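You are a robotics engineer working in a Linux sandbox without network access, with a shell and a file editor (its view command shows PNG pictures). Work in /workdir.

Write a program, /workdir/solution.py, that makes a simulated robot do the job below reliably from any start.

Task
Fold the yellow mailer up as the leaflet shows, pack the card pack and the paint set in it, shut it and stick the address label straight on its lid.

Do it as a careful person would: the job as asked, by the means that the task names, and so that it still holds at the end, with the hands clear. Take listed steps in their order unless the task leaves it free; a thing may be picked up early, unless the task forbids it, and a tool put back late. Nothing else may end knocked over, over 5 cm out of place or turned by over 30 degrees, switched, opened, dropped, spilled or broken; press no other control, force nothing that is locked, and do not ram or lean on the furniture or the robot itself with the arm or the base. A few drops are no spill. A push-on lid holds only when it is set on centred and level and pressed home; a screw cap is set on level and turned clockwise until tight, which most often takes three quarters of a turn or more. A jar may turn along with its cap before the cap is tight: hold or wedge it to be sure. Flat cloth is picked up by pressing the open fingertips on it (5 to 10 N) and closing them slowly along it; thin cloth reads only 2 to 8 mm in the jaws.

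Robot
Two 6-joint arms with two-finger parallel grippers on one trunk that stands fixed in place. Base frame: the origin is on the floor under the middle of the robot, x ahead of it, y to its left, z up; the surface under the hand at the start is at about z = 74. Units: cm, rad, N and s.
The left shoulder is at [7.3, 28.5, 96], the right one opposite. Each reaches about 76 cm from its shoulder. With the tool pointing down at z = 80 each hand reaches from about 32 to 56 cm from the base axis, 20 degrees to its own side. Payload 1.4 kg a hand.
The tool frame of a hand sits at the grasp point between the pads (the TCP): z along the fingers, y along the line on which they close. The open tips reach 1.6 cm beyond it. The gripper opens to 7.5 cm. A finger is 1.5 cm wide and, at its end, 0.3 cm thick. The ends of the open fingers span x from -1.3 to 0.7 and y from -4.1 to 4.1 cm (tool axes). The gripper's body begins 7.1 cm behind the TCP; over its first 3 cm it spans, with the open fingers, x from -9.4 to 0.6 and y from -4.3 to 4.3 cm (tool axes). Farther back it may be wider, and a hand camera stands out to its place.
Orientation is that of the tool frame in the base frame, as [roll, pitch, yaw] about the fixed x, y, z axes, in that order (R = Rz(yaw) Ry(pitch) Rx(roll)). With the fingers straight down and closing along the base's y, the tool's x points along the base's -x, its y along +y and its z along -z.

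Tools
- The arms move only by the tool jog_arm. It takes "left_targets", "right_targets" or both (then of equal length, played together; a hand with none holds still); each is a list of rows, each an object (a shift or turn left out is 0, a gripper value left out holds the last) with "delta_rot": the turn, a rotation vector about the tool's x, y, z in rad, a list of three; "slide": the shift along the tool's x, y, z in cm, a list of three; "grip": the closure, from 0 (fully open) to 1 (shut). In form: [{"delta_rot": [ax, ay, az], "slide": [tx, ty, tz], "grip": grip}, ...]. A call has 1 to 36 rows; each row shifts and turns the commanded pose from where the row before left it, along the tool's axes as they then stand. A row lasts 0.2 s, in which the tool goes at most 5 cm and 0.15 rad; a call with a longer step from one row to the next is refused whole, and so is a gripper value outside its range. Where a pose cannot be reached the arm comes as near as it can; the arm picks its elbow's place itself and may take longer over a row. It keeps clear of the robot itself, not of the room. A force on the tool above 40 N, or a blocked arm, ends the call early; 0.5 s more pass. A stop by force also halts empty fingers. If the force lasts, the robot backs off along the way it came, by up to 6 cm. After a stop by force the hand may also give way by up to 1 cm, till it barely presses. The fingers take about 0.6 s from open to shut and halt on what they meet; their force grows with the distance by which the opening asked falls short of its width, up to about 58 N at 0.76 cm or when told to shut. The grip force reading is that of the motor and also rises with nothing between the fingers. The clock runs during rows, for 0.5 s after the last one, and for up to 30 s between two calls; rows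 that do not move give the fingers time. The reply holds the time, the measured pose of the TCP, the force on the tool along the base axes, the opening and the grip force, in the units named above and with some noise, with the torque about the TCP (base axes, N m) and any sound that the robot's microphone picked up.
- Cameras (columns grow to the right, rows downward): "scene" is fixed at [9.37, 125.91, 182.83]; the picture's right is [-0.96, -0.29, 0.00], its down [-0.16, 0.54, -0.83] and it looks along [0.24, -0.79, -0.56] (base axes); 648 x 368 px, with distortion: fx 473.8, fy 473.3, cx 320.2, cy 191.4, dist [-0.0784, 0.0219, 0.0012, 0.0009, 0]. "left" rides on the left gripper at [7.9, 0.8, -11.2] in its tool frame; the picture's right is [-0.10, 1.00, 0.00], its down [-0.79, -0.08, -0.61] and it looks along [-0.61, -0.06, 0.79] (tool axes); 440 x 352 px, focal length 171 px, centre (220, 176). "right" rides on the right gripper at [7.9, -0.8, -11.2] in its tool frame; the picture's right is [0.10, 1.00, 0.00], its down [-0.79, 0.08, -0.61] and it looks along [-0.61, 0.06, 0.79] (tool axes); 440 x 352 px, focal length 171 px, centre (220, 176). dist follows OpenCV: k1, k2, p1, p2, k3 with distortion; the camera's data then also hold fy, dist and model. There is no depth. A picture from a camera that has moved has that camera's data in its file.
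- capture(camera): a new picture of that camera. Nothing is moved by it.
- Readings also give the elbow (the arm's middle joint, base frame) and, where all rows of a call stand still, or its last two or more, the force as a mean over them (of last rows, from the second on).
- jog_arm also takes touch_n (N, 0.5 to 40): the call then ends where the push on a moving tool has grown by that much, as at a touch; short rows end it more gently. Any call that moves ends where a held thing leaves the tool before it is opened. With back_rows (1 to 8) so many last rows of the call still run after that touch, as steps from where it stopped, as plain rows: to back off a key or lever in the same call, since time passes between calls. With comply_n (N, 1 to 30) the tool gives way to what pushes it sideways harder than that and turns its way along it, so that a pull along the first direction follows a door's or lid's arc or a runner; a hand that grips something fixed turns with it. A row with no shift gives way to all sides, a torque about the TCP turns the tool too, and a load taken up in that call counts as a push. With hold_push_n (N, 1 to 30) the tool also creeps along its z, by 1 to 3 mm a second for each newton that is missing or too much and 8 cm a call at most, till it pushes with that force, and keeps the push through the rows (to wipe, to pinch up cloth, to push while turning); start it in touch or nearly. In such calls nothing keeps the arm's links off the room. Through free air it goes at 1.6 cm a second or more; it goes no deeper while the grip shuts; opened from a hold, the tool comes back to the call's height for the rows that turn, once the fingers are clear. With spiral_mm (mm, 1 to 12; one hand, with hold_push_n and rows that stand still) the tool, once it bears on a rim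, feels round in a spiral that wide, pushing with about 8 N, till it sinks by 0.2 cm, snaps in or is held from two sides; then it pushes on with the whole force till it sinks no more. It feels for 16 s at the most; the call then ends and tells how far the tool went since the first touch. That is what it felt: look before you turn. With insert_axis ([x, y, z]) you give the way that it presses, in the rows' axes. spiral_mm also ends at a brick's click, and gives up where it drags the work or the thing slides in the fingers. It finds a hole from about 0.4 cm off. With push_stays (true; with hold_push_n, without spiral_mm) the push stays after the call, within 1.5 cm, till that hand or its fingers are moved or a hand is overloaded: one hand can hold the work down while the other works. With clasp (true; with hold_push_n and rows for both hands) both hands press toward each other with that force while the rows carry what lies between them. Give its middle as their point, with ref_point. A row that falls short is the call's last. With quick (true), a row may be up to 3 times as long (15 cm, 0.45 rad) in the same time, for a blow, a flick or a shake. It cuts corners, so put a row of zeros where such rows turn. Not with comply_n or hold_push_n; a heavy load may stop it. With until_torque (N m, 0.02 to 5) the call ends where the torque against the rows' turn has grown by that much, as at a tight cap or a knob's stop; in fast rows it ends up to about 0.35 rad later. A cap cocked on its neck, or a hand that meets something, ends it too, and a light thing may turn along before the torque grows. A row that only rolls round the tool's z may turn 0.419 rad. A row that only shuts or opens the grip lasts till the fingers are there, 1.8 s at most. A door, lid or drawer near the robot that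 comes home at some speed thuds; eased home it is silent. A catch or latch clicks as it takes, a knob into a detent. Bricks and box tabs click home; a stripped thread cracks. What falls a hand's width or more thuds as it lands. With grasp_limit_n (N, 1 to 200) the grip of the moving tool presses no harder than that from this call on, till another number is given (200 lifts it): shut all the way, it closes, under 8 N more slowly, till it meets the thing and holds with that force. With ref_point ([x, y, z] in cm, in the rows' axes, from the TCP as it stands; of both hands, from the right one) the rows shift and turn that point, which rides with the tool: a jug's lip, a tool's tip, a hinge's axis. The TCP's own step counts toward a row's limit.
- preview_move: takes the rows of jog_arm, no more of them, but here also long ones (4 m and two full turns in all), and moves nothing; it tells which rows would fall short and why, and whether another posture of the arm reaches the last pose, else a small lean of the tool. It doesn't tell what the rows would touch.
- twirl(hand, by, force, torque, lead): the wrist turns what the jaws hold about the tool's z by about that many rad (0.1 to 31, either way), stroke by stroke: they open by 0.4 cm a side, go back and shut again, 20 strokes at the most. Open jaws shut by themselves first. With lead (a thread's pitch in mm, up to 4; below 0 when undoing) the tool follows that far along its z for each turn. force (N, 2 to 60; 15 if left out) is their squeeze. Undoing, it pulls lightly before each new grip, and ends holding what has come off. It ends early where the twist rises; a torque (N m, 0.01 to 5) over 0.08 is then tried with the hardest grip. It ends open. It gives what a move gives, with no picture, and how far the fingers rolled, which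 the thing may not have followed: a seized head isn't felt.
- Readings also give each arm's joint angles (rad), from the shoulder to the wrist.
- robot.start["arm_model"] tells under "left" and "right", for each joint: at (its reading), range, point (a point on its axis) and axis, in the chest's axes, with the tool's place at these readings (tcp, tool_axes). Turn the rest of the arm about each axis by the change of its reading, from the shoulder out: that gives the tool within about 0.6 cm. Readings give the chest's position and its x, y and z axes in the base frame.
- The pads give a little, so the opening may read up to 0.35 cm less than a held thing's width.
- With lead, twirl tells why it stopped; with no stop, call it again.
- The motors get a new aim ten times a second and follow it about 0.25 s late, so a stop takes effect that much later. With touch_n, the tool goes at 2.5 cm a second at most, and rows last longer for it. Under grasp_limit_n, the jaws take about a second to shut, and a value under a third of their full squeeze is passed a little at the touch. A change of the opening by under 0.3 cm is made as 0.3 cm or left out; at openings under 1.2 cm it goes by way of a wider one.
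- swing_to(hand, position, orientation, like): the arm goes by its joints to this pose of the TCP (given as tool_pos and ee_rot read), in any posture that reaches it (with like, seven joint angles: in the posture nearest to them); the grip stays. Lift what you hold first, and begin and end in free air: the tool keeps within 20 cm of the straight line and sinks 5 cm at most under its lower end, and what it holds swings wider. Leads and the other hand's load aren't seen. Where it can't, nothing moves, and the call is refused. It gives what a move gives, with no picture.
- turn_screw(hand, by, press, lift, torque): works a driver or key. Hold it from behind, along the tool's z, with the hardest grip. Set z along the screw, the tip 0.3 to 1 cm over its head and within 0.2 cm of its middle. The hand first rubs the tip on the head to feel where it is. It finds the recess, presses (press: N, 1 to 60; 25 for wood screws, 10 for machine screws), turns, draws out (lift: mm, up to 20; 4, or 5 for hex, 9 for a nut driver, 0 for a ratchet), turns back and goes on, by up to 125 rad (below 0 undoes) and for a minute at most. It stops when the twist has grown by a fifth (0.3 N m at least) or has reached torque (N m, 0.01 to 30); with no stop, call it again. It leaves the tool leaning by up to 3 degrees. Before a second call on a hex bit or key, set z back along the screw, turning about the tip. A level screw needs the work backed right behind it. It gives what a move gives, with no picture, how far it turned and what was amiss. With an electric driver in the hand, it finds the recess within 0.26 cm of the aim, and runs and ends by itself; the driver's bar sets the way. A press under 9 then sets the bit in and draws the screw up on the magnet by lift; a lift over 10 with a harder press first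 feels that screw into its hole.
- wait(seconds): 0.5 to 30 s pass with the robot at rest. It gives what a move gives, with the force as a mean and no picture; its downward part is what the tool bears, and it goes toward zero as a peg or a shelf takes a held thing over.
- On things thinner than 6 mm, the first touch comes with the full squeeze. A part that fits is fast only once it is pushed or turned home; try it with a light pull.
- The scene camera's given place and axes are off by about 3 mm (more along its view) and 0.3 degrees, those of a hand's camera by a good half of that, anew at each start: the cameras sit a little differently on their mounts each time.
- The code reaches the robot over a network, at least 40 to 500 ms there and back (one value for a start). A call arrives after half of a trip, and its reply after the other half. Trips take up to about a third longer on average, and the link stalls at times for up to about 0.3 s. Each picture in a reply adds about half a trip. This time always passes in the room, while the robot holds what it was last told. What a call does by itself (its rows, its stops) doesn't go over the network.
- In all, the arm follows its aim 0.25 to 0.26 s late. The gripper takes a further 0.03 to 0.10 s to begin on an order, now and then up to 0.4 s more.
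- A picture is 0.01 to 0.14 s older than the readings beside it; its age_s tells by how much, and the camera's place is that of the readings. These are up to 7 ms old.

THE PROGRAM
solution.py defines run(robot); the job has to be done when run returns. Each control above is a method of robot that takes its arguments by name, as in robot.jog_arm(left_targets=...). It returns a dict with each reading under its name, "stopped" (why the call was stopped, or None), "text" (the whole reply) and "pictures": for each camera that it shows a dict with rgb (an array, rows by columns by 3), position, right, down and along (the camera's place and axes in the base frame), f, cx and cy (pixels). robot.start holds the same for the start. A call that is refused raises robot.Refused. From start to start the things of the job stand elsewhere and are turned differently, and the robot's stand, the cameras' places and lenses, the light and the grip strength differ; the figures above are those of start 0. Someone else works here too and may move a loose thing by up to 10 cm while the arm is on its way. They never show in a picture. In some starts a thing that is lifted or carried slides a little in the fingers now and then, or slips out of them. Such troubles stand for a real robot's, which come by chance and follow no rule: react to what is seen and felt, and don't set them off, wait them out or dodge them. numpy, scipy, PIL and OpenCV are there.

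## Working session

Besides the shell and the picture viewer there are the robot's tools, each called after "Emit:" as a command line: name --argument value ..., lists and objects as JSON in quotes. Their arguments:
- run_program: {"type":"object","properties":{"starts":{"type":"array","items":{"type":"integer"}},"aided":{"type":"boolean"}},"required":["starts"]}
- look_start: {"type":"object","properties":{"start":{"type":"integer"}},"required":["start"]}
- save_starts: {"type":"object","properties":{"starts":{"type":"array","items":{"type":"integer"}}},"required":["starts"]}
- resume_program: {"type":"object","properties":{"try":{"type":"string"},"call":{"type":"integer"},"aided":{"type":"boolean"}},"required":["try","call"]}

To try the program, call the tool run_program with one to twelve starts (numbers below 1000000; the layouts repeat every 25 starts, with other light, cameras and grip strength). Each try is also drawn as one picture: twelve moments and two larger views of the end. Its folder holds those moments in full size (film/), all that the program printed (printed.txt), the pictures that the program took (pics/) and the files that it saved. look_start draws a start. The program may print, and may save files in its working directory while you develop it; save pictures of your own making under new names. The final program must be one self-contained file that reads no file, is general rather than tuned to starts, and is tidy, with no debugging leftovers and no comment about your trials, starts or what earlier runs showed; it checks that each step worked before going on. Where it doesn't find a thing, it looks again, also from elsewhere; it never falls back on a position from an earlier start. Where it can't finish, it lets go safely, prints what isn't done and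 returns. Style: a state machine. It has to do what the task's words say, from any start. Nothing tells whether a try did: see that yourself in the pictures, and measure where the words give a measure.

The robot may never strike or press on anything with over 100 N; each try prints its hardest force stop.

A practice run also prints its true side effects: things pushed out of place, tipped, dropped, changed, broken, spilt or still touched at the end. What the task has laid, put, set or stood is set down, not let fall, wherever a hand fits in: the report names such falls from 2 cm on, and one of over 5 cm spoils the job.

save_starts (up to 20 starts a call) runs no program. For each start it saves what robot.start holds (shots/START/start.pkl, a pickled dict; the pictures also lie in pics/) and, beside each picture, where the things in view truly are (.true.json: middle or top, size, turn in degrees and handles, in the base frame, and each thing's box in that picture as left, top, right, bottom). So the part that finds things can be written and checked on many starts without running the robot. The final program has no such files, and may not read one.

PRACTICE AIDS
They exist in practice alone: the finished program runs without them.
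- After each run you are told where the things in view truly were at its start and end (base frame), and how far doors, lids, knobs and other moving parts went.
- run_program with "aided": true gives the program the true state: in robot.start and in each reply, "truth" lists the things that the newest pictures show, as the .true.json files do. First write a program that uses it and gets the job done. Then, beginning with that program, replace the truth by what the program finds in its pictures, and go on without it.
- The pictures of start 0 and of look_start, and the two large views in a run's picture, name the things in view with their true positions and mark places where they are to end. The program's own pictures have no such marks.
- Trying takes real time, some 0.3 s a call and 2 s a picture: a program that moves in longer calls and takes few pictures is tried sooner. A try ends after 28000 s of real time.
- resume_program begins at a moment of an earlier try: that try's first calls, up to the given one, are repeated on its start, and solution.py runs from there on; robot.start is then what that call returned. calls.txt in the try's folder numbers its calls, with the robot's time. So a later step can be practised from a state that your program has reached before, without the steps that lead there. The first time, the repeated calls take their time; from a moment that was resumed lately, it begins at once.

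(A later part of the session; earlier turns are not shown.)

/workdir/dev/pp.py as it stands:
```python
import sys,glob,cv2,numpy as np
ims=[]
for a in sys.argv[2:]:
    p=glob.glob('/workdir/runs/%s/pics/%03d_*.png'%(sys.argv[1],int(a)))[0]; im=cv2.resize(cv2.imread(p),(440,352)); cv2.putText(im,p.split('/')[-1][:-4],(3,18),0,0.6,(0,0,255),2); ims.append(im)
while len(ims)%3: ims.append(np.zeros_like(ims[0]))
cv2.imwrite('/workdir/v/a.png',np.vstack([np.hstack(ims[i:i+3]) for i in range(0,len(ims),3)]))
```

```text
truly, at the end (base frame, cm): address label middle [43.9, 1.1, 80.2], turned -93.0 degrees; label feeder middle [45.5, 25.7, 77.7], turned -78.0 degrees; yellow mailer left wall top middle [44.0, 9.6, 80.3], turned to 87.3 degrees (shut 90.0, open 0.0); small goods board middle [47.2, -39.7, 74.5], turned -103.0 degrees; folded painting t-shirt middle [47.0, 46.5, 77.1], turned -89.0 degrees; yellow mailer left outer wall middle [44.0, 9.9, 77.2], turned to 89.6 degrees (shut 90.0, open 0.0); yellow mailer left inner wall middle [44.0, 9.2, 77.3], turned to 92.0 degrees (shut 90.0, open 0.0); yellow mailer right wall top middle [42.9, -8.4, 80.3], turned to 82.0 degrees (shut 90.0, open 0.0); folded painting t-shirt middle [48.0, 46.9, 75.0], turned -91.0 degrees; yellow mailer right outer wall middle [42.9, -8.8, 77.2], turned to 89.6 degrees (shut 90.0, open 0.0); yellow mailer right inner wall middle [42.9, -8.0, 77.3], turned to 97.3 degrees (shut 90.0, open 0.0); yellow mailer front wall middle [37.5, 0.9, 77.2], turned to 89.3 degrees (shut 90.0, open 0.0); yellow mailer lid middle [43.5, 0.6, 80.0], turned to 91.1 degrees (shut 90.0, open 0.0)
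truly, parts that move: yellow mailer front wall turns from 90 (shut) to 0 (open) degrees: 0 at the start, 0 to 147.3 on the way, 89.3 at the end; yellow mailer left front ear turns from 90 (shut) to 0 (open) degrees: -0 at the start, -28.4 to 165.6 on the way, 89.5 at the end; yellow mailer right front ear turns from 90 (shut) to 0 (open) degrees: -0 at the start, -28.4 to 161.6 on the way, 89.5 at the end; yellow mailer left outer wall turns from 90 (shut) to 0 (open) degrees: -0 at the start, -0.2 to 102.5 on the way, 89.6 at the end; yellow mailer left wall top turns from 90 (shut) to 0 (open) degrees: 0 at the start, -2.1 to 90.2 on the way, 87.3 at the end; yellow mailer right outer wall turns from 90 (shut) to 0 (open) degrees: -0 at the start, -0.2 to 90.6 on the way, 89.6 at the end; yellow mailer left inner wall turns from 90 (shut) to 0 (open) degrees: 0 at the start, -5.7 to 137.3 on the way, 92 at the end; yellow mailer right wall top turns from 90 (shut) to 0 (open) degrees: 0 at the start, -2.1 to 90 on the way, 82 at the end
The mailer is folded, packed, shut and labelled.

start 162: the program ran to its end; ended at 1159 s after 688 calls; force stops 0; side effects: none; picture: runs/082_start162/film.png
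truly, at the start (base frame, cm): yellow mailer middle [39.2, -0.8, 74.1], turned 43.0 degrees; card pack middle [31.4, -26.7, 76.0], turned -84.0 degrees; yellow mailer inside top [38.9, -0.6, 74.3], turned 43.0 degrees; paint set middle [41.4, -26.5, 76.0], turned -91.0 degrees; address label middle [36.7, 33.0, 81.5], turned -76.0 degrees; small goods board middle [36.4, -26.6, 74.5], turned -88.0 degrees; yellow mailer left front ear middle [36.8, -15.2, 74.1], turned to -0.0 degrees (shut 90.0, open 0.0); yellow mailer left inner wall middle [25.3, -13.9, 74.1], turned to 0.0 degrees (shut 90.0, open 0.0); yellow mailer left wall top middle [27.7, -11.7, 74.1], turned to 0.0 degrees (shut 90.0, open 0.0); yellow mailer left outer wall middle [30.2, -9.3, 74.1], turned to -0.0 degrees (shut 90.0, open 0.0); yellow mailer lid middle [27.0, 12.1, 74.1], turned to -0.0 degrees (shut 90.0, open 0.0); yellow mailer back wall middle [33.0, 5.7, 74.1], turned to -0.0 degrees (shut 90.0, open 0.0); yellow mailer left lid wing middle [19.4, 5.0, 74.1], turned to 0.0 degrees (shut 90.0, open 0.0); yellow mailer left back ear middle [24.7, -2.4, 74.1], turned to 0.0 degrees (shut 90.0, open 0.0); yellow mailer front wall middle [45.3, -7.4, 74.1], turned to 0.0 degrees (shut 90.0, open 0.0); yellow mailer tuck flap middle [21.3, 18.2, 74.1], turned to -0.0 degrees (shut 90.0, open 0.0)
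truly, at the end (base frame, cm): address label middle [44.7, 0.2, 80.2], turned -91.0 degrees; label feeder middle [40.3, 34.0, 77.7], turned -76.0 degrees; small goods board middle [36.4, -26.6, 74.5], turned -88.0 degrees; yellow mailer right wall top middle [45.2, -9.4, 80.3], turned to 86.3 degrees (shut 90.0, open 0.0); yellow mailer left wall top middle [45.5, 8.6, 80.3], turned to 87.7 degrees (shut 90.0, open 0.0); yellow mailer right outer wall middle [45.2, -9.8, 77.2], turned to 89.6 degrees (shut 90.0, open 0.0); yellow mailer left outer wall middle [45.5, 8.9, 77.2], turned to 89.6 degrees (shut 90.0, open 0.0); yellow mailer right inner wall middle [45.2, -9.0, 77.3], turned to 93.0 degrees (shut 90.0, open 0.0); yellow mailer left inner wall middle [45.5, 8.2, 77.3], turned to 91.6 degrees (shut 90.0, open 0.0); folded painting t-shirt middle [42.0, 56.5, 77.1], turned -89.0 degrees; folded painting t-shirt middle [43.0, 56.9, 75.0], turned -91.0 degrees; yellow mailer front wall middle [39.4, -0.3, 77.2], turned to 89.2 degrees (shut 90.0, open 0.0); yellow mailer lid middle [45.4, -0.4, 80.0], turned to 91.1 degrees (shut 90.0, open 0.0); blue ringed brush middle [62.0, -41.2, 76.1], turned -90.0 degrees; red ringed brush middle [62.0, -44.3, 76.1], turned -90.0 degrees; yellow ringed brush middle [62.0, -47.4, 76.1], turned -90.0 degrees
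truly, parts that move: yellow mailer left front ear turns from 90 (shut) to 0 (open) degrees: -0 at the start, -26.8 to 172 on the way, 89.5 at the end; yellow mailer left inner wall turns from 90 (shut) to 0 (open) degrees: 0 at the start, 0 to 140 on the way, 91.6 at the end; yellow mailer left wall top turns from 90 (shut) to 0 (open) degrees: 0 at the start, -2.1 to 89.8 on the way, 87.7 at the end; yellow mailer left outer wall turns from 90 (shut) to 0 (open) degrees: -0 at the start, -0.1 to 90.6 on the way, 89.6 at the end; yellow mailer lid turns from 90 (shut) to 0 (open) degrees: -0 at the start, -7.6 to 91.2 on the way, 91.1 at the end; yellow mailer back wall turns from 90 (shut) to 0 (open) degrees: -0 at the start, -0.5 to 92.4 on the way, 91.2 at the end; yellow mailer left lid wing turns from 90 (shut) to 0 (open) degrees: 0 at the start, 0 to 165.1 on the way, 90.3 at the end; yellow mailer left back ear turns from 90 (shut) to 0 (open) degrees: 0 at the start, 0 to 169.5 on the way, 89.5 at the end
Could not press the label down: no room to press the label on.
The mailer is folded, packed, shut and labelled.

start 163: the program ran to its end; ended at 1350 s after 677 calls; force stops 0; side effects: none; picture: runs/082_start163/film.png
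truly, at the start (base frame, cm): yellow mailer middle [36.6, -8.9, 74.1], turned -57.0 degrees; card pack middle [29.8, -43.2, 76.0], turned -83.0 degrees; yellow mailer inside top [37.0, -8.7, 74.3], turned -57.0 degrees; paint set middle [39.7, -42.7, 76.0], turned -90.0 degrees; address label middle [36.3, 25.5, 81.5], turned -110.0 degrees; yellow mailer left wall top middle [27.9, 4.2, 74.1], turned to 0.0 degrees (shut 90.0, open 0.0); yellow mailer left outer wall middle [29.8, 1.4, 74.1], turned to -0.0 degrees (shut 90.0, open 0.0); yellow mailer left inner wall middle [26.1, 7.0, 74.1], turned to 0.0 degrees (shut 90.0, open 0.0); yellow mailer left front ear middle [22.9, -4.1, 74.1], turned to -0.0 degrees (shut 90.0, open 0.0); yellow mailer left back ear middle [37.6, 5.6, 74.1], turned to 0.0 degrees (shut 90.0, open 0.0); yellow mailer front wall middle [29.2, -13.8, 74.1], turned to 0.0 degrees (shut 90.0, open 0.0); yellow mailer back wall middle [44.1, -4.0, 74.1], turned to -0.0 degrees (shut 90.0, open 0.0); yellow mailer right front ear middle [35.7, -23.5, 74.1], turned to -0.0 degrees (shut 90.0, open 0.0); yellow mailer left lid wing middle [45.8, 9.6, 74.1], turned to 0.0 degrees (shut 90.0, open 0.0); label feeder middle [39.8, 24.2, 77.7], turned -110.0 degrees; small goods board middle [34.8, -42.9, 74.5], turned -87.0 degrees
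truly, at the end (base frame, cm): address label middle [42.4, -4.8, 80.2], turned -91.0 degrees; label feeder middle [39.8, 24.2, 77.7], turned -110.0 degrees; yellow mailer right wall top middle [42.3, -14.0, 80.3], turned to 87.7 degrees (shut 90.0, open 0.0); small goods board middle [34.8, -42.9, 74.5], turned -87.0 degrees; folded painting t-shirt middle [37.0, 46.5, 77.1], turned -89.0 degrees; yellow mailer right outer wall middle [42.3, -14.3, 77.2], turned to 89.6 degrees (shut 90.0, open 0.0); yellow mailer right inner wall middle [42.3, -13.6, 77.3], turned to 91.6 degrees (shut 90.0, open 0.0); folded painting t-shirt middle [38.0, 47.0, 75.0], turned -91.0 degrees; yellow mailer lid middle [42.4, -5.0, 80.0], turned to 91.2 degrees (shut 90.0, open 0.0); yellow mailer front wall middle [36.4, -4.9, 77.2], turned to 89.3 degrees (shut 90.0, open 0.0); yellow mailer left wall top middle [42.4, 4.1, 80.3], turned to 90.2 degrees (shut 90.0, open 0.0); yellow mailer left outer wall middle [42.4, 4.4, 77.2], turned to 89.6 degrees (shut 90.0, open 0.0); yellow mailer left inner wall middle [42.4, 3.7, 77.2], turned to 89.2 degrees (shut 90.0, open 0.0); blue ringed brush middle [57.0, -51.2, 76.1], turned -90.0 degrees; red ringed brush middle [57.0, -54.3, 76.1], turned -90.0 degrees; yellow ringed brush middle [57.0, -57.4, 76.1], turned -90.0 degrees
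truly, parts that move: yellow mailer left wall top turns from 90 (shut) to 0 (open) degrees: 0 at the start, -2.4 to 93.9 on the way, 90.2 at the end; yellow mailer left outer wall turns from 90 (shut) to 0 (open) degrees: -0 at the start, -0.2 to 101.7 on the way, 89.6 at the end; yellow mailer left inner wall turns from 90 (shut) to 0 (open) degrees: 0 at the start, -4.3 to 136.6 on the way, 89.2 at the end; yellow mailer left front ear turns from 90 (shut) to 0 (open) degrees: -0 at the start, -20.2 to 160.1 on the way, 89.5 at the end; yellow mailer left back ear turns from 90 (shut) to 0 (open) degrees: 0 at the start, 0 to 165.3 on the way, 89.5 at the end; yellow mailer front wall turns from 90 (shut) to 0 (open) degrees: 0 at the start, 0 to 143.9 on the way, 89.3 at the end; yellow mailer back wall turns from 90 (shut) to 0 (open) degrees: -0 at the start, -0.4 to 92.4 on the way, 91.1 at the end; yellow mailer right front ear turns from 90 (shut) to 0 (open) degrees: -0 at the start, -20.2 to 172 on the way, 89.5 at the end
The mailer is folded, packed, shut and labelled.

start 164: the program ran to its end; ended at 1106 s after 726 calls; force stops 0; side effects: none; picture: runs/082_start164/film.png
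truly, at the start (base frame, cm): yellow mailer middle [48.9, -10.4, 74.1], turned -113.0 degrees; card pack middle [41.9, -46.3, 76.0], turned -76.0 degrees; yellow mailer inside top [49.2, -10.5, 74.3], turned -113.0 degrees; paint set middle [51.8, -44.4, 76.0], turned -83.0 degrees; address label middle [50.5, 19.4, 81.5], turned -70.0 degrees; yellow mailer front wall middle [40.6, -6.9, 74.1], turned to 0.0 degrees (shut 90.0, open 0.0); yellow mailer left front ear middle [45.3, 3.8, 74.1], turned to -0.0 degrees (shut 90.0, open 0.0); yellow mailer right front ear middle [36.2, -17.6, 74.1], turned to -0.0 degrees (shut 90.0, open 0.0); yellow mailer right inner wall middle [41.4, -27.9, 74.1], turned to 0.0 degrees (shut 90.0, open 0.0); yellow mailer right wall top middle [42.7, -24.9, 74.1], turned to 0.0 degrees (shut 90.0, open 0.0); yellow mailer right outer wall middle [44.0, -21.8, 74.1], turned to -0.0 degrees (shut 90.0, open 0.0); yellow mailer left outer wall middle [53.7, 1.1, 74.1], turned to -0.0 degrees (shut 90.0, open 0.0); yellow mailer left wall top middle [55.0, 4.2, 74.1], turned to 0.0 degrees (shut 90.0, open 0.0); yellow mailer right back ear middle [52.4, -24.5, 74.1], turned to 0.0 degrees (shut 90.0, open 0.0); yellow mailer left inner wall middle [56.3, 7.2, 74.1], turned to 0.0 degrees (shut 90.0, open 0.0); small goods board middle [46.9, -45.3, 74.5], turned -80.0 degrees
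truly, at the end (base frame, cm): yellow mailer middle [39.8, -2.4, 74.1], turned -86.0 degrees; card pack middle [41.9, -46.3, 76.0], turned -76.0 degrees; yellow mailer inside top [40.2, -2.4, 74.3], turned -86.0 degrees; paint set middle [51.8, -44.4, 76.0], turned -83.0 degrees; address label middle [50.5, 19.4, 81.5], turned -70.0 degrees; yellow mailer right inner wall middle [40.7, -16.7, 82.4], turned to 22.7 degrees (shut 90.0, open 0.0); yellow mailer right lid wing middle [45.0, -11.6, 86.2], turned to 54.4 degrees (shut 90.0, open 0.0); yellow mailer right outer wall middle [40.5, -13.6, 76.5], turned to 51.3 degrees (shut 90.0, open 0.0); yellow mailer right front ear middle [37.1, -11.5, 77.1], turned to 92.8 degrees (shut 90.0, open 0.0); folded painting t-shirt middle [47.0, 41.5, 77.1], turned -89.0 degrees; yellow mailer right back ear middle [43.8, -11.1, 77.2], turned to 92.0 degrees (shut 90.0, open 0.0); yellow mailer left lid wing middle [45.6, 8.5, 86.1], turned to 0.2 degrees (shut 90.0, open 0.0); folded painting t-shirt middle [48.0, 41.9, 75.0], turned -91.0 degrees; yellow mailer left wall top middle [39.2, 6.6, 80.2], turned to 91.2 degrees (shut 90.0, open 0.0); small goods board middle [46.9, -45.3, 74.5], turned -80.0 degrees; label feeder middle [54.1, 20.8, 77.7], turned -70.0 degrees
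truly, parts that move: yellow mailer front wall turns from 90 (shut) to 0 (open) degrees: 0 at the start, 0 to 143.5 on the way, 89.9 at the end; yellow mailer left front ear turns from 90 (shut) to 0 (open) degrees: -0 at the start, -19.1 to 158.9 on the way, 89.5 at the end; yellow mailer right front ear turns from 90 (shut) to 0 (open) degrees: -0 at the start, -19.1 to 170.7 on the way, 92.8 at the end; yellow mailer right inner wall turns from 90 (shut) to 0 (open) degrees: 0 at the start, -14.9 to 133.4 on the way, 22.7 at the end; yellow mailer right wall top turns from 90 (shut) to 0 (open) degrees: 0 at the start, -2.3 to 10.1 on the way, 1.4 at the end; yellow mailer right outer wall turns from 90 (shut) to 0 (open) degrees: -0 at the start, -0.2 to 91.1 on the way, 51.3 at the end; yellow mailer left outer wall turns from 90 (shut) to 0 (open) degrees: -0 at the start, -0.2 to 102.9 on the way, 89.5 at the end; yellow mailer left wall top turns from 90 (shut) to 0 (open) degrees: 0 at the start, -2.4 to 94.3 on the way, 91.2 at the end
Could not raise the back wall: the mailer has moved.
Could not roll the second side wall over: the card does not give way.
Could not roll the second side wall over: the card does not give way.
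Could not roll the second side wall over: the card does not give way.
Could not roll the second side wall over: the card does not give way.
Could not roll the second side wall over: the card does not give way.
Could not roll the second side wall over: the card does not give way.
Not done: roll the second side wall over, make room to pack, pack the card pack, pack the paint set, make room to finish, fold the right wing, fold the left wing, fold the tuck flap, shut the lid, stick the label on, press the label down.

start 165: the program ran to its end; ended at 1010 s after 614 calls; force stops 0; side effects: none; picture: runs/082_start165/film.png
truly, at the start (base frame, cm): yellow mailer middle [34.0, -2.0, 74.1], turned -80.0 degrees; card pack middle [29.1, -30.9, 76.0], turned -131.0 degrees; yellow mailer inside top [34.3, -1.9, 74.3], turned -80.0 degrees; paint set middle [36.2, -38.0, 76.0], turned -138.0 degrees; address label middle [27.8, 33.2, 81.5], turned -65.0 degrees; yellow mailer right inner wall middle [37.4, -20.8, 74.1], turned to 0.0 degrees (shut 90.0, open 0.0); yellow mailer right wall top middle [36.8, -17.5, 74.1], turned to 0.0 degrees (shut 90.0, open 0.0); yellow mailer right outer wall middle [36.2, -14.2, 74.1], turned to -0.0 degrees (shut 90.0, open 0.0); yellow mailer right front ear middle [27.4, -15.0, 74.1], turned to -0.0 degrees (shut 90.0, open 0.0); small goods board middle [32.7, -34.4, 74.5], turned -135.0 degrees; yellow mailer right back ear middle [44.7, -11.8, 74.1], turned to 0.0 degrees (shut 90.0, open 0.0); yellow mailer left front ear middle [23.2, 7.8, 74.1], turned to -0.0 degrees (shut 90.0, open 0.0); yellow mailer left outer wall middle [31.7, 10.2, 74.1], turned to -0.0 degrees (shut 90.0, open 0.0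); yellow mailer left wall top middle [31.1, 13.5, 74.1], turned to 0.0 degrees (shut 90.0, open 0.0); yellow mailer left inner wall middle [30.5, 16.8, 74.1], turned to 0.0 degrees (shut 90.0, open 0.0); yellow mailer front wall middle [25.2, -3.6, 74.1], turned to 0.0 degrees (shut 90.0, open 0.0)
truly, at the end (base frame, cm): address label middle [39.3, 0.3, 80.2], turned -97.0 degrees; label feeder middle [31.2, 34.8, 77.7], turned -65.0 degrees; small goods board middle [32.7, -34.4, 74.5], turned -135.0 degrees; yellow mailer left wall top middle [41.1, 9.4, 80.3], turned to 87.3 degrees (shut 90.0, open 0.0); yellow mailer right wall top middle [39.0, -8.5, 80.3], turned to 89.2 degrees (shut 90.0, open 0.0); yellow mailer left outer wall middle [41.1, 9.8, 77.2], turned to 89.6 degrees (shut 90.0, open 0.0); yellow mailer left inner wall middle [41.1, 9.0, 77.3], turned to 92.1 degrees (shut 90.0, open 0.0); yellow mailer left lid wing middle [41.0, 8.6, 77.8], turned to 90.4 degrees (shut 90.0, open 0.0); yellow mailer right outer wall middle [39.0, -8.8, 77.2], turned to 89.5 degrees (shut 90.0, open 0.0); yellow mailer right inner wall middle [39.0, -8.1, 77.3], turned to 90.1 degrees (shut 90.0, open 0.0); folded painting t-shirt middle [37.0, 56.5, 77.1], turned -89.0 degrees; yellow mailer front wall middle [34.1, 1.2, 77.2], turned to 89.3 degrees (shut 90.0, open 0.0); yellow mailer lid middle [40.1, 0.5, 80.0], turned to 91.2 degrees (shut 90.0, open 0.0); blue ringed brush middle [57.0, -41.2, 76.1], turned -90.0 degrees; folded painting t-shirt middle [38.0, 56.9, 75.0], turned -91.0 degrees; red ringed brush middle [57.0, -44.3, 76.1], turned -90.0 degrees
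truly, parts that move: yellow mailer right inner wall turns from 90 (shut) to 0 (open) degrees: 0 at the start, -4.2 to 136 on the way, 90.1 at the end; yellow mailer right wall top turns from 90 (shut) to 0 (open) degrees: 0 at the start, -2.3 to 92.6 on the way, 89.2 at the end; yellow mailer right outer wall turns from 90 (shut) to 0 (open) degrees: -0 at the start, -0.2 to 101 on the way, 89.5 at the end; yellow mailer right front ear turns from 90 (shut) to 0 (open) degrees: -0 at the start, -27.9 to 157.3 on the way, 89.5 at the end; yellow mailer right back ear turns from 90 (shut) to 0 (open) degrees: 0 at the start, 0 to 159.3 on the way, 89.5 at the end; yellow mailer left front ear turns from 90 (shut) to 0 (open) degrees: -0 at the start, -27.9 to 169.6 on the way, 89.5 at the end; yellow mailer left outer wall turns from 90 (shut) to 0 (open) degrees: -0 at the start, -0.2 to 90.6 on the way, 89.6 at the end; yellow mailer left wall top turns from 90 (shut) to 0 (open) degrees: 0 at the start, -2 to 89 on the way, 87.3 at the end
The mailer is folded, packed, shut and labelled.

start 166: the program ran to its end; ended at 1385 s after 723 calls; force stops 0; side effects: none; picture: runs/082_start166/film.png
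truly, at the start (base frame, cm): yellow mailer middle [45.8, -15.0, 74.1], turned -119.0 degrees; card pack middle [30.3, -47.0, 76.0], turned -89.0 degrees; yellow mailer inside top [46.1, -15.2, 74.3], turned -119.0 degrees; paint set middle [40.3, -47.5, 76.0], turned -96.0 degrees; address label middle [40.2, 22.8, 81.5], turned -117.0 degrees; yellow mailer right inner wall middle [36.5, -31.7, 74.1], turned to 0.0 degrees (shut 90.0, open 0.0); yellow mailer right wall top middle [38.1, -28.8, 74.1], turned to 0.0 degrees (shut 90.0, open 0.0); yellow mailer right front ear middle [32.4, -20.9, 74.1], turned to -0.0 degrees (shut 90.0, open 0.0); yellow mailer front wall middle [38.0, -10.7, 74.1], turned to 0.0 degrees (shut 90.0, open 0.0); yellow mailer right outer wall middle [39.7, -25.8, 74.1], turned to -0.0 degrees (shut 90.0, open 0.0); small goods board middle [35.3, -47.3, 74.5], turned -93.0 degrees; yellow mailer left front ear middle [43.7, -0.6, 74.1], turned to -0.0 degrees (shut 90.0, open 0.0); yellow mailer right back ear middle [47.8, -29.4, 74.1], turned to 0.0 degrees (shut 90.0, open 0.0); yellow mailer left outer wall middle [51.8, -4.2, 74.1], turned to -0.0 degrees (shut 90.0, open 0.0); label feeder middle [43.6, 21.1, 77.7], turned -117.0 degrees; yellow mailer left wall top middle [53.4, -1.2, 74.1], turned to 0.0 degrees (shut 90.0, open 0.0)
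truly, at the end (base frame, cm): address label middle [43.2, -7.8, 80.2], turned -96.0 degrees; yellow mailer right wall top middle [42.4, -17.1, 80.3], turned to 79.9 degrees (shut 90.0, open 0.0); label feeder middle [43.6, 21.1, 77.7], turned -117.0 degrees; folded painting t-shirt middle [42.0, 41.5, 77.1], turned -89.0 degrees; yellow mailer right outer wall middle [42.3, -17.4, 77.2], turned to 89.6 degrees (shut 90.0, open 0.0); yellow mailer right inner wall middle [42.4, -16.7, 77.4], turned to 99.3 degrees (shut 90.0, open 0.0); folded painting t-shirt middle [43.0, 42.0, 75.0], turned -91.0 degrees; small goods board middle [35.3, -47.3, 74.5], turned -93.0 degrees; yellow mailer lid middle [43.3, -8.1, 80.0], turned to 91.2 degrees (shut 90.0, open 0.0); yellow mailer front wall middle [37.4, -7.5, 77.2], turned to 89.3 degrees (shut 90.0, open 0.0); yellow mailer left wall top middle [44.2, 0.9, 80.2], turned to 92.2 degrees (shut 90.0, open 0.0); yellow mailer left outer wall middle [44.2, 1.2, 77.2], turned to 89.6 degrees (shut 90.0, open 0.0); yellow mailer left inner wall middle [44.1, 0.5, 77.2], turned to 87.1 degrees (shut 90.0, open 0.0); blue ringed brush middle [62.0, -56.2, 76.1], turned -90.0 degrees
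truly, parts that move: yellow mailer right inner wall turns from 90 (shut) to 0 (open) degrees: 0 at the start, 0 to 139.6 on the way, 99.3 at the end; yellow mailer right wall top turns from 90 (shut) to 0 (open) degrees: 0 at the start, -2.3 to 88.8 on the way, 79.9 at the end; yellow mailer right front ear turns from 90 (shut) to 0 (open) degrees: -0 at the start, -23.5 to 160.8 on the way, 89.5 at the end; yellow mailer front wall turns from 90 (shut) to 0 (open) degrees: 0 at the start, 0 to 145.1 on the way, 89.3 at the end; yellow mailer right outer wall turns from 90 (shut) to 0 (open) degrees: -0 at the start, -0.1 to 90.6 on the way, 89.6 at the end; yellow mailer left front ear turns from 90 (shut) to 0 (open) degrees: -0 at the start, -23.5 to 161 on the way, 89.5 at the end; yellow mailer right back ear turns from 90 (shut) to 0 (open) degrees: 0 at the start, 0 to 172 on the way, 89.5 at the end; yellow mailer left outer wall turns from 90 (shut) to 0 (open) degrees: -0 at the start, -0.2 to 101.9 on the way, 89.6 at the end
Could not pack the paint set: the paint set is not where it was.
The mailer is folded, packed, shut and labelled.

start 167: the program ran to its end; ended at 1267 s after 775 calls; force stops 0; side effects: none; picture: runs/082_start167/film.png
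truly, at the start (base frame, cm): yellow mailer middle [39.6, 10.6, 74.1], turned -81.0 degrees; card pack middle [58.6, -23.1, 76.0], turned 96.0 degrees; yellow mailer inside top [40.0, 10.7, 74.3], turned -81.0 degrees; paint set middle [48.7, -23.3, 76.0], turned 89.0 degrees; address label middle [41.3, 42.8, 81.5], turned -98.0 degrees; yellow mailer left outer wall middle [37.8, 22.9, 74.1], turned to -0.0 degrees (shut 90.0, open 0.0); yellow mailer left front ear middle [29.1, 20.8, 74.1], turned to -0.0 degrees (shut 90.0, open 0.0); yellow mailer right front ear middle [32.6, -2.2, 74.1], turned to -0.0 degrees (shut 90.0, open 0.0); yellow mailer left wall top middle [37.2, 26.2, 74.1], turned to 0.0 degrees (shut 90.0, open 0.0); yellow mailer left inner wall middle [36.7, 29.5, 74.1], turned to 0.0 degrees (shut 90.0, open 0.0); yellow mailer right wall top middle [42.0, -5.0, 74.1], turned to 0.0 degrees (shut 90.0, open 0.0); yellow mailer right inner wall middle [42.5, -8.3, 74.1], turned to 0.0 degrees (shut 90.0, open 0.0); yellow mailer front wall middle [30.8, 9.3, 74.1], turned to 0.0 degrees (shut 90.0, open 0.0); yellow mailer right outer wall middle [41.5, -1.6, 74.1], turned to -0.0 degrees (shut 90.0, open 0.0); yellow mailer left back ear middle [46.6, 23.4, 74.1], turned to 0.0 degrees (shut 90.0, open 0.0); yellow mailer back wall middle [48.5, 12.0, 74.1], turned to -0.0 degrees (shut 90.0, open 0.0)
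truly, at the end (base frame, cm): address label middle [41.8, 4.2, 80.2], turned -103.0 degrees; label feeder middle [45.1, 42.3, 77.7], turned -98.0 degrees; yellow mailer left wall top middle [44.2, 13.3, 80.3], turned to 87.2 degrees (shut 90.0, open 0.0); yellow mailer left outer wall middle [44.2, 13.6, 77.2], turned to 89.6 degrees (shut 90.0, open 0.0); yellow mailer left inner wall middle [44.1, 12.9, 77.3], turned to 92.1 degrees (shut 90.0, open 0.0); yellow mailer front wall middle [36.4, 5.8, 77.2], turned to 89.3 degrees (shut 90.0, open 0.0); yellow mailer right wall top middle [40.2, -4.3, 80.3], turned to 90.2 degrees (shut 90.0, open 0.0); yellow mailer lid middle [42.2, 4.4, 80.0], turned to 91.2 degrees (shut 90.0, open 0.0); small goods board middle [53.6, -23.2, 74.5], turned 92.0 degrees; yellow mailer right outer wall middle [40.1, -4.7, 77.2], turned to 89.5 degrees (shut 90.0, open 0.0); yellow mailer right inner wall middle [40.3, -4.0, 77.2], turned to 89.1 degrees (shut 90.0, open 0.0); blue ringed brush middle [62.0, -36.2, 76.1], turned -90.0 degrees; folded painting t-shirt middle [42.0, 61.5, 77.1], turned -89.0 degrees; red ringed brush middle [62.0, -39.3, 76.1], turned -90.0 degrees; yellow ringed brush middle [62.0, -42.4, 76.1], turned -90.0 degrees; folded painting t-shirt middle [43.0, 62.0, 75.0], turned -91.0 degrees
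truly, parts that move: yellow mailer left outer wall turns from 90 (shut) to 0 (open) degrees: -0 at the start, -0.2 to 90.6 on the way, 89.6 at the end; yellow mailer left front ear turns from 90 (shut) to 0 (open) degrees: -0 at the start, -22.3 to 168.3 on the way, 89.5 at the end; yellow mailer right front ear turns from 90 (shut) to 0 (open) degrees: -0 at the start, -22.3 to 158.3 on the way, 89.5 at the end; yellow mailer left wall top turns from 90 (shut) to 0 (open) degrees: 0 at the start, -2.3 to 89.6 on the way, 87.2 at the end; yellow mailer left inner wall turns from 90 (shut) to 0 (open) degrees: 0 at the start, 0 to 139 on the way, 92.1 at the end; yellow mailer right wall top turns from 90 (shut) to 0 (open) degrees: 0 at the start, -2.4 to 94.1 on the way, 90.2 at the end; yellow mailer right inner wall turns from 90 (shut) to 0 (open) degrees: 0 at the start, -2.9 to 133.8 on the way, 89.1 at the end; yellow mailer front wall turns from 90 (shut) to 0 (open) degrees: 0 at the start, 0 to 144.7 on the way, 89.3 at the end
Could not calibrate the arms: the card pack is not to be seen.
The mailer is folded, packed, shut and labelled.
```

```bash
cd /workdir; cat > dev/strip.py <<'EOF'
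import glob,cv2,numpy as np,sys
run,a,b=sys.argv[1],int(sys.argv[2]),int(sys.argv[3]); side=sys.argv[4] if len(sys.argv)>4 else ''
fs=[f for f in sorted(glob.glob('/workdir/runs/%s/pics/*%s.png'%(run,side))) if a<=int(f.split('/')[-1][:3])<=b][:20]
ims=[]
for p in fs:
    im=cv2.resize(cv2.imread(p),(300,240)); cv2.putText(im,p.split('/')[-1][:-4],(3,18),0,0.6,(0,0,255),2); ims.append(im)
while len(ims)%5: ims.append(ims[0]*0)
cv2.imwrite('/workdir/v/a.png',np.vstack([np.hstack(ims[i:i+5]) for i in range(0,len(ims),5)]))
EOF
ls runs/082_start164/pics | grep png | awk -F_ '$1>400' | sed 's/.png//;s/_left/l/;s/_right/r/' | tr '\n' ' '; python3 dev/strip.py 082_start164 470 640 right
```

```text
402l 403r 405l 406r 412l 413r 415r 418l 419r 428l 429r 442l 443r 445l 446r 464l 465r 530l 531r 533l 534r 538l 539r 541r 543r 546l 547r 551l 552r 554l 555r 559l 560r 564l 565r 569l 570r 581l 582r 584l 585r 600l 601r 604r 607l 608r 612l 613r 628l 629r 632r 635l 636r 640l 641r 656l 657r 659r 663l 664r 677l 678r 681l 682r 686l 687r 701l 702r 704l 705r 715l 716r 718l 719r 723l 724r 739l 740r 742r 745l 746r 756l 757r 760l 761r 765l 766r 
```

View /workdir/v/a.png

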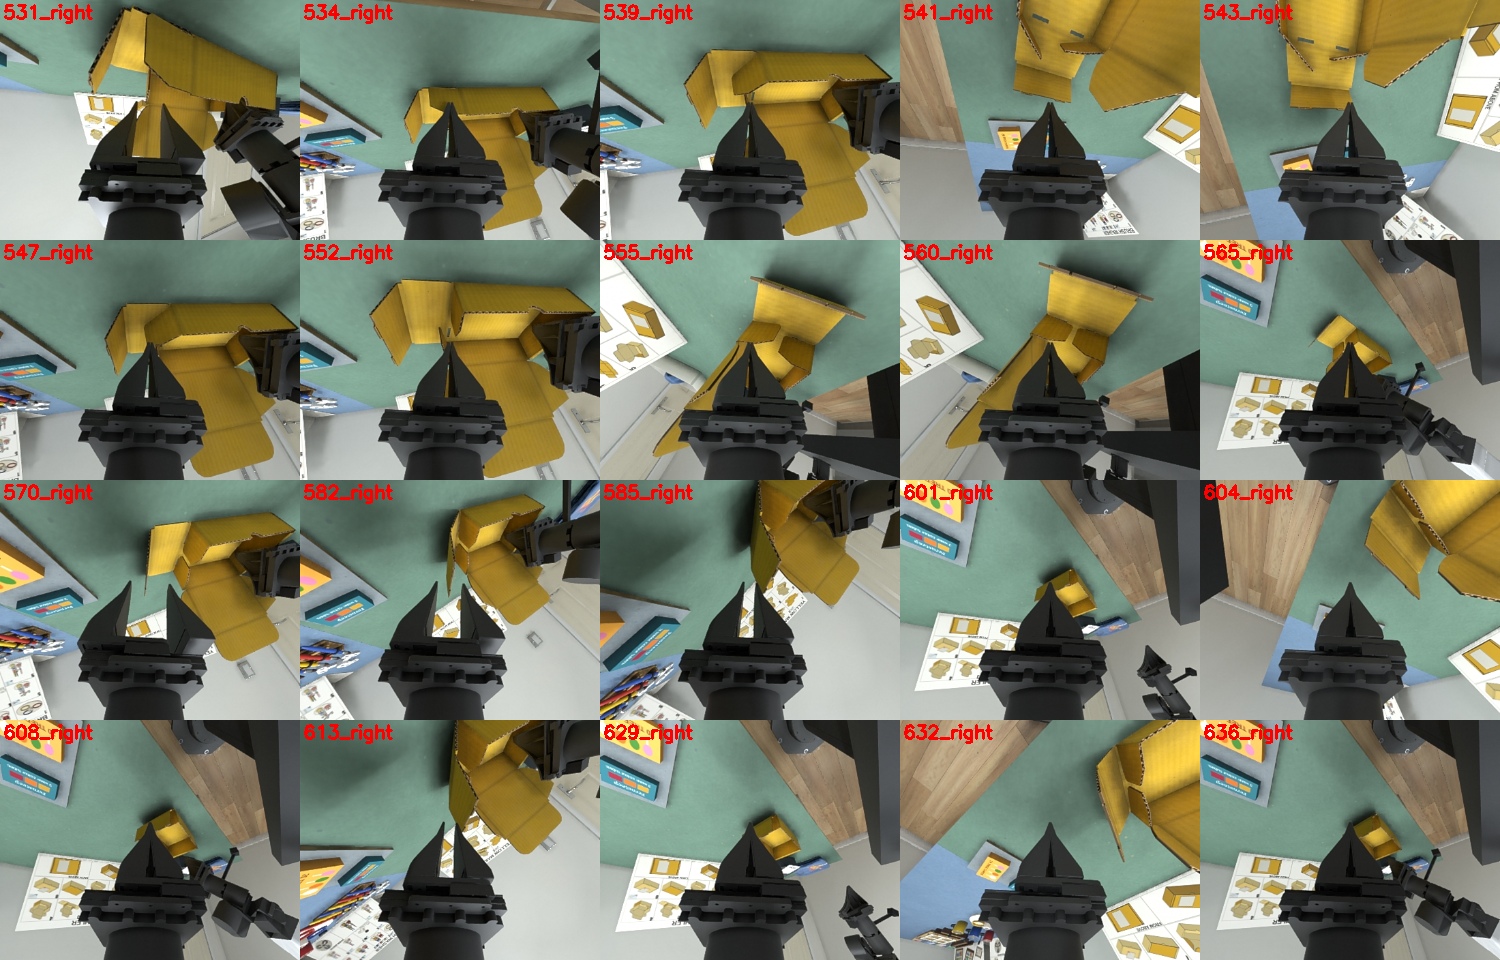

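```bash
cd /workdir; python3 dev/pp.py 082_start164 570 582 585 581 604 632 | tail -n 2; grep -n "def cup_path" -B 12 -A 16 src/d_fold.py | cut -d- -f2- | cut -c1-130 | head -60
```

```text
    def cup(self, side, outer, bent, lean, slack, slant, y):
        """Jaws round a side wall: one fingertip on the inner wall, the other `slack` cm outside the outer wall."""
        rim = np.clip((bent - 135) * 1.3, 0, 90)
        mailer = self.mailer.but({('outer', side): outer, ('rim', side): rim, ('inner', side): bent - rim})
        R = mailer.flap(('outer', side), 0)[:3, :3] @ turn(X, -lean) @ turn(Y, slant * side) @ aim(-Z, side * X)
        touch = apply(mailer.flap(('inner', side)), (-y * side, 3.5, -CARD / 2))
        corner, across = mailer.flap(('rim', side))[:3, 3], side * R[:, 1]
        normal = -mailer.flap(('outer', side))[:3, 2]
        opening = max(across @ (touch - corner), normal @ (corner - touch) / -(normal @ across)) + CARD / 2 + slack
        opening = np.clip(opening, 0.6, OPEN)
        return tip_at(R, touch, side * opening / 2), opening, mailer

459:    def cup_path(self, side, stance, step):
        (slant, lean), outer = stance, self.mailer.angles['outer', side]
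        bent = self.mailer.angles['rim', side] + self.mailer.angles['inner', side]
        stages = np.array([(outer, bent - 22, lean, 1.5, slant, 0.5), (outer + 10, 88, lean, 0.6, slant, 0.5),
                           (74, 96, lean, 0, slant, 0.5), (89, 100, min(lean, 42), 0, slant, 0.5),
                           (89, 130, 24, 0, max(slant, 40), 1), (89, 150, 8, 0, max(slant, 44), 1.5)])
        keys = [self.cup(side, *stage) for stage in graded(stages, step)]
        return [(back_off(keys[0][0], 5), keys[0][1], self.mailer)] + keys

    def over_wall(self, side, opening, y, lift=0, slant=48):
        """Jaws deep over a rolled wall, the outer finger on it and the hand's heel `lift` cm over the rim."""
        z = 7.17 + lift + (HEEL[2] - TIP + 0.1) * cosd(slant) + HEEL[0] * sind(slant)
        R = self.mailer.flap(('outer', side), 0)[:3, :3] @ turn(Y, slant * side) @ aim(-Z, side * X)
        return tip_at(R, apply(self.mailer.place, (side * (9.45 - opening / 2), y, z)))

    def plan_roll(self, hand, side):
        ways = []
```

View /workdir/v/a.png

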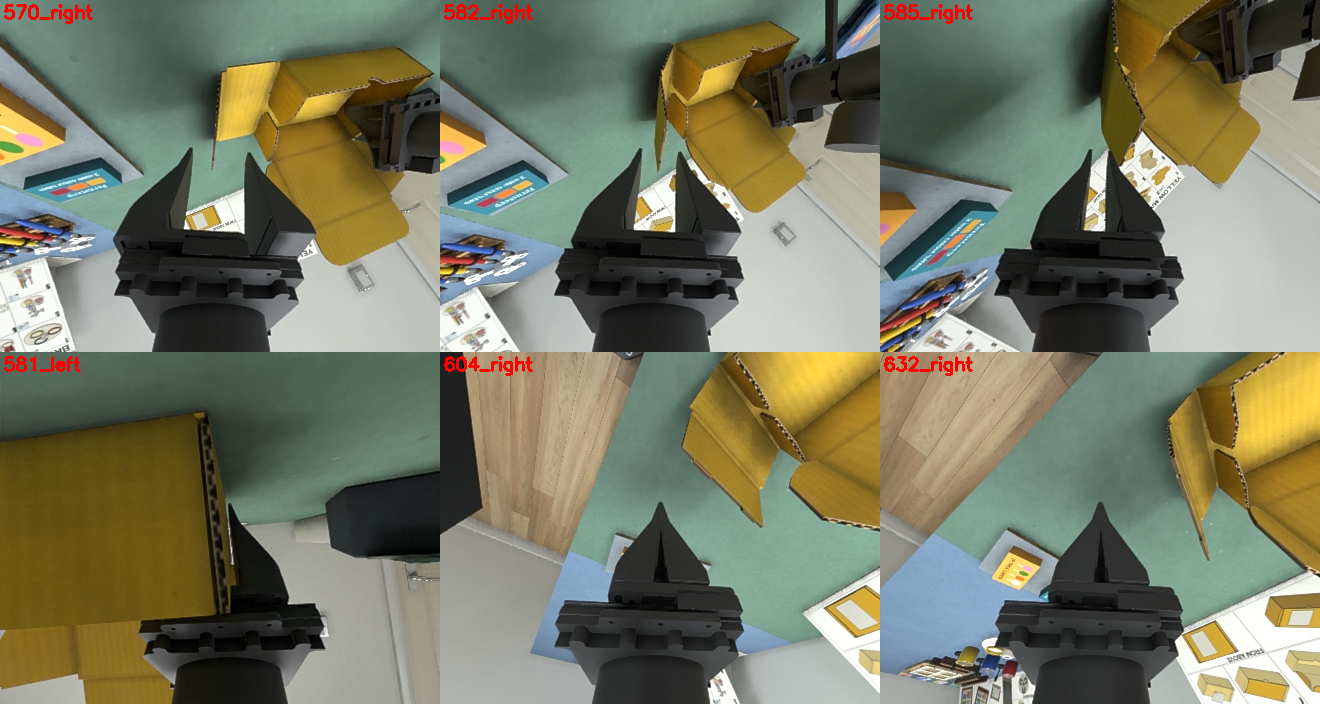

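```bash
cd /workdir; ls runs/082_start164/film | tr '\n' ' '; python3 dev/pp.py 082_start164 443 446 465 531 541 543 547 552 555 | tail -n 2; grep -n "capture" runs/082_start164/calls.txt | awk '$1+0>380 && $1+0<600 {printf "%s@%s ", $1+0, $2}'
```

```text
00_0s.png 01_35s.png 02_78s.png 03_134s.png 04_190s.png 05_269s.png 06_373s.png 07_520s.png 08_712s.png 09_836s.png 10_984s.png 11_1106s.png 385@606.6 386@606.7 398@625.4 399@625.5 401@628.2 402@628.3 419@653.5 420@653.6 483@728.8 484@728.9 486@733.2 487@733.3 491@741.4 492@741.5 494@746.2 496@748.7 498@754.0 499@754.1 503@761.3 504@761.5 506@767.7 507@767.8 511@774.9 512@775.0 516@781.9 517@782.0 521@789.7 522@789.8 532@806.4 533@806.5 535@808.4 536@808.5 551@831.1 552@831.2 554@836.5 557@844.4 558@844.5 562@852.1 563@852.2 578@877.2 579@877.3 581@882.1 584@890.3 585@890.5 589@898.3 590@898.4 
```

View /workdir/v/a.png

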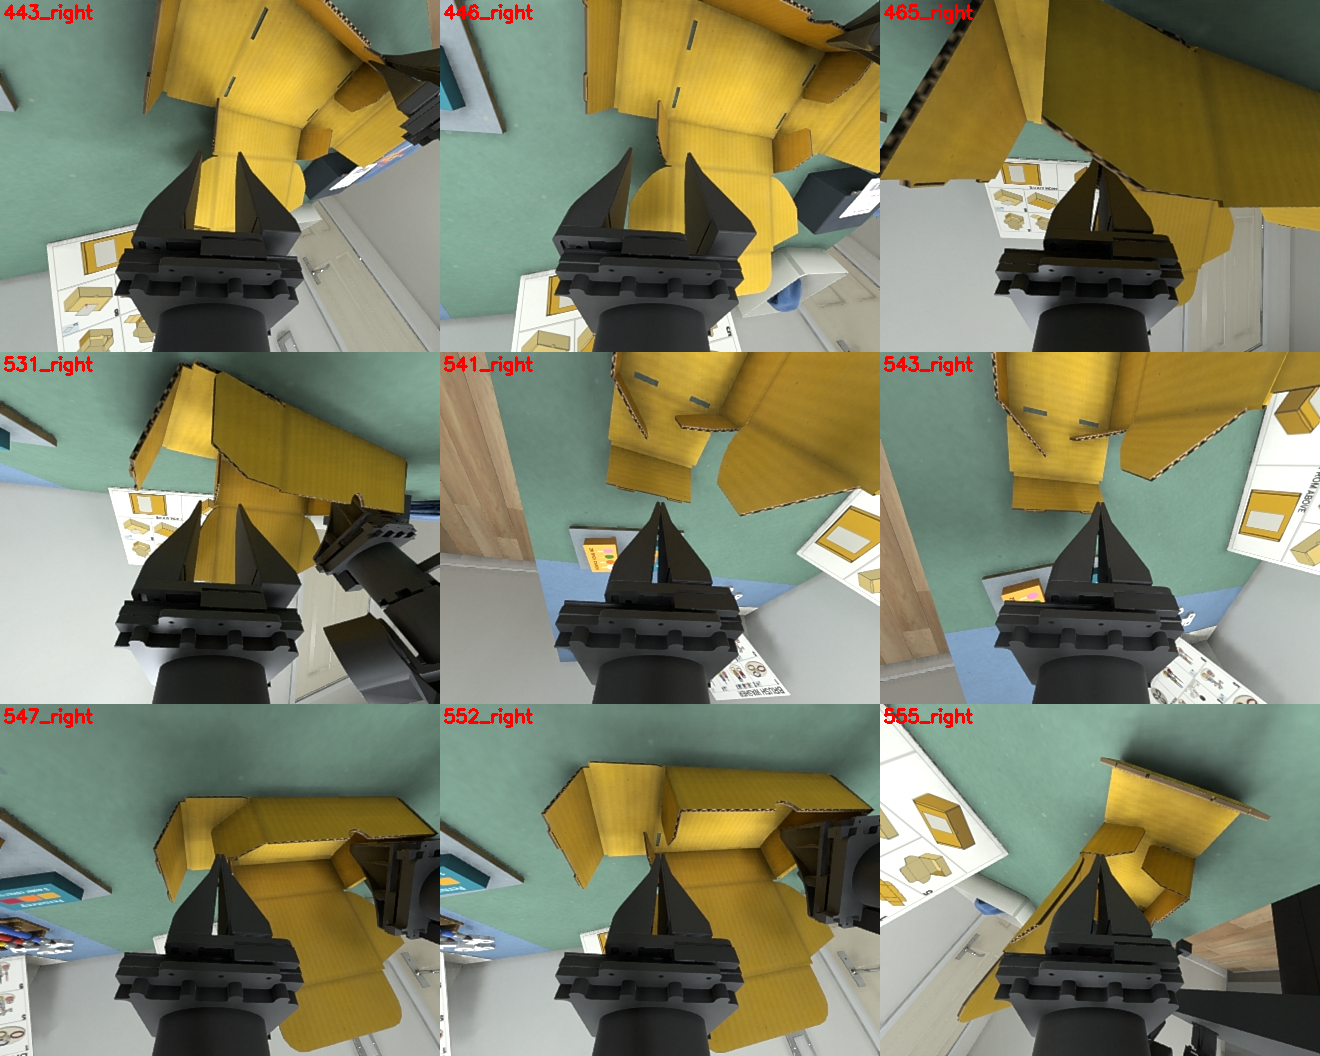

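```bash
cd /workdir; grep -n "^def track" -A 30 src/c_see.py | cut -d- -f2- | cut -c1-125 | head -34; grep -n "^class Mailer" -A 12 src/a_geo.py | cut -d- -f2-; cat runs/082_start164/pics/541_right.json | tr -d ' \n' | cut -c1-260; echo; grep -n "def sweep\|def plan_sweep" -A 22 src/d_fold.py | cut -d- -f2- | cut -c1-128 | head -48
```

```text
319:def track(views, mailer, former, spreads):
    """The mailer as pictures show it, and the doubt left in each flap's angle, from a guess and its former state."""
    cameras, guesses, doubts = [view.camera for view in views], [], np.zeros(len(NAMES))

    def misplaced(x):
        return mailer.but({'place': mailer.place @ flat_pose(*x, 0)})

    shift = climb(lambda x: silhouette(views, misplaced(x)) - 30 * x @ (x * (1, 1, 0.1)), np.zeros(3), (1, 1, 3), 3)[0]
    for guess in [mailer] + [misplaced(shift)] * int(np.abs(shift * (1, 1, 0.3)).max() > 0.4):
        for view, camera in zip(views, cameras):
            view.camera = camera
        guess = locate(views, guess, spreads, (12, 8, 5, 4))
        guesses.append((agreement(views, guess), guess, [view.camera for view in views]))
    _, guess, fitted = max(guesses, key=lambda found: found[0])
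    for _ in range(3):
        for view, camera in zip(views, fitted):
            view.camera = camera
        before = guess
        for index, name in enumerate(NAMES):
            if spreads[index] > 3:
                angle, doubts[index] = scan(views, guess, name, mailer.angles[name], former.angles[name], spreads[index])
                guess = guess.but({name: angle})
        if max(abs(guess.angles[name] - before.angles[name]) for name in NAMES) < 7:
            break
        for view, camera in zip(views, cameras):
            view.camera = camera
        guess = locate(views, guess, np.minimum(spreads, 4), (10, 7, 5, 4))
        fitted = [view.camera for view in views]
    return guess, doubts


314:class Mailer:
    """Where the mailer lies and how far each flap is folded (degrees)."""

    def __init__(self, place, angles=()):
        self.place = place
        self.angles = {**dict.fromkeys(PANELS, 0.0), **dict(angles)}

    def but(self, changes):
        """The mailer with other angles for some flaps, or in another 'place'."""
        angles = {**self.angles, **changes}
        return Mailer(angles.pop('place', self.place), angles)

    @cached_property
{"position":[40.91,-15.95,97.18],"right":[0.9365,0.3186,0.1465],"down":[0.1205,-0.6847,0.7188],"along":[0.3293,-0.6554,-0.6797],"f":171.2,"cx":220.0,"cy":176.0,"age_s":0.045}

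414:    def plan_sweep(self, name, hand, angle, spot):
        """An ear jams on the table if its wall is pushed over, so the fingers lean to touch it low down."""
        lean = 0.42 * (kind(name) == 'front ear' and 'front' not in self.locked)
        states = [self.swept(name, a) for a in np.linspace(self.mailer.angles[name] - 14, angle, 5)]
        ways = []
        for ahead, inward, roll in product((0, 0.2, 0.4, 0.6), (0, 0.2, 0.4, 0.6), ROLLS):
            stance = vec(ahead, -inward * hand.side, -1), lean, roll
            keys = [(self.behind(state, name, stance, spot), 0, state) for state in states]
            halfway = [self.swept(name, a) for a in (40, 70, 95) if lean]
            stand_off = max((-apply(inv(state.flap(name)) @ self.behind(state, name, stance, spot), TIP * Z)[2]
                             for state in halfway), default=0)
            cost = np.hypot(ahead, inward - 0.2) + (6 * max(stand_off - 0.4, 0) if lean else 0.6 * abs(sind(roll)))
            ways.append(Way(hand, [(shifted(keys[0][0], 5 * Z), 0, self.mailer)] + keys, (stance, spot, angle), cost))
        return self.choose(ways, [name, 'table'], 'sweep a flap round')

429:    def sweep(self, name, way):
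        hand, (stance, spot, angle) = way.hand, way.settings
        self.arrive(way)
        begin = self.mailer.angles[name]
        rest = max(0.58 * angle, begin)

        def at(a, rest):
            state = self.swept(name, a)
            force = YIELD * LENGTH[name] * np.clip((a - rest) / (7 + 0.42 * a), 0, 1) / spot[1] * 100
            return pressing(self.behind(state, name, stance, spot), 0, force * state.flap(name)[:3, 2])

        start = at(begin - 14, begin)
        self.move(hand, shifted(start.pose, 4 * Z), start, *(at(a, begin) for a in span(begin, angle, 12)))
        self.wait(1)
        self.move(hand, *(at(a, rest) for a in span(angle, rest - 12, 18)[1:]), shifted(at(rest - 12, rest).pose, 6 * Z))

    # -- rolling a side wall over

    def cup(self, side, outer, bent, lean, slack, slant, y):
        """Jaws round a side wall: one fingertip on the inner wall, the other `slack` cm outside the outer wall."""
        rim = np.clip((bent - 135) * 1.3, 0, 90)
        mailer = self.mailer.but({('outer', side): outer, ('rim', side): rim, ('inner', side): bent - rim})
        R = mailer.flap(('outer', side), 0)[:3, :3] @ turn(X, -lean) @ turn(Y, slant * side) @ aim(-Z, side * X)
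```

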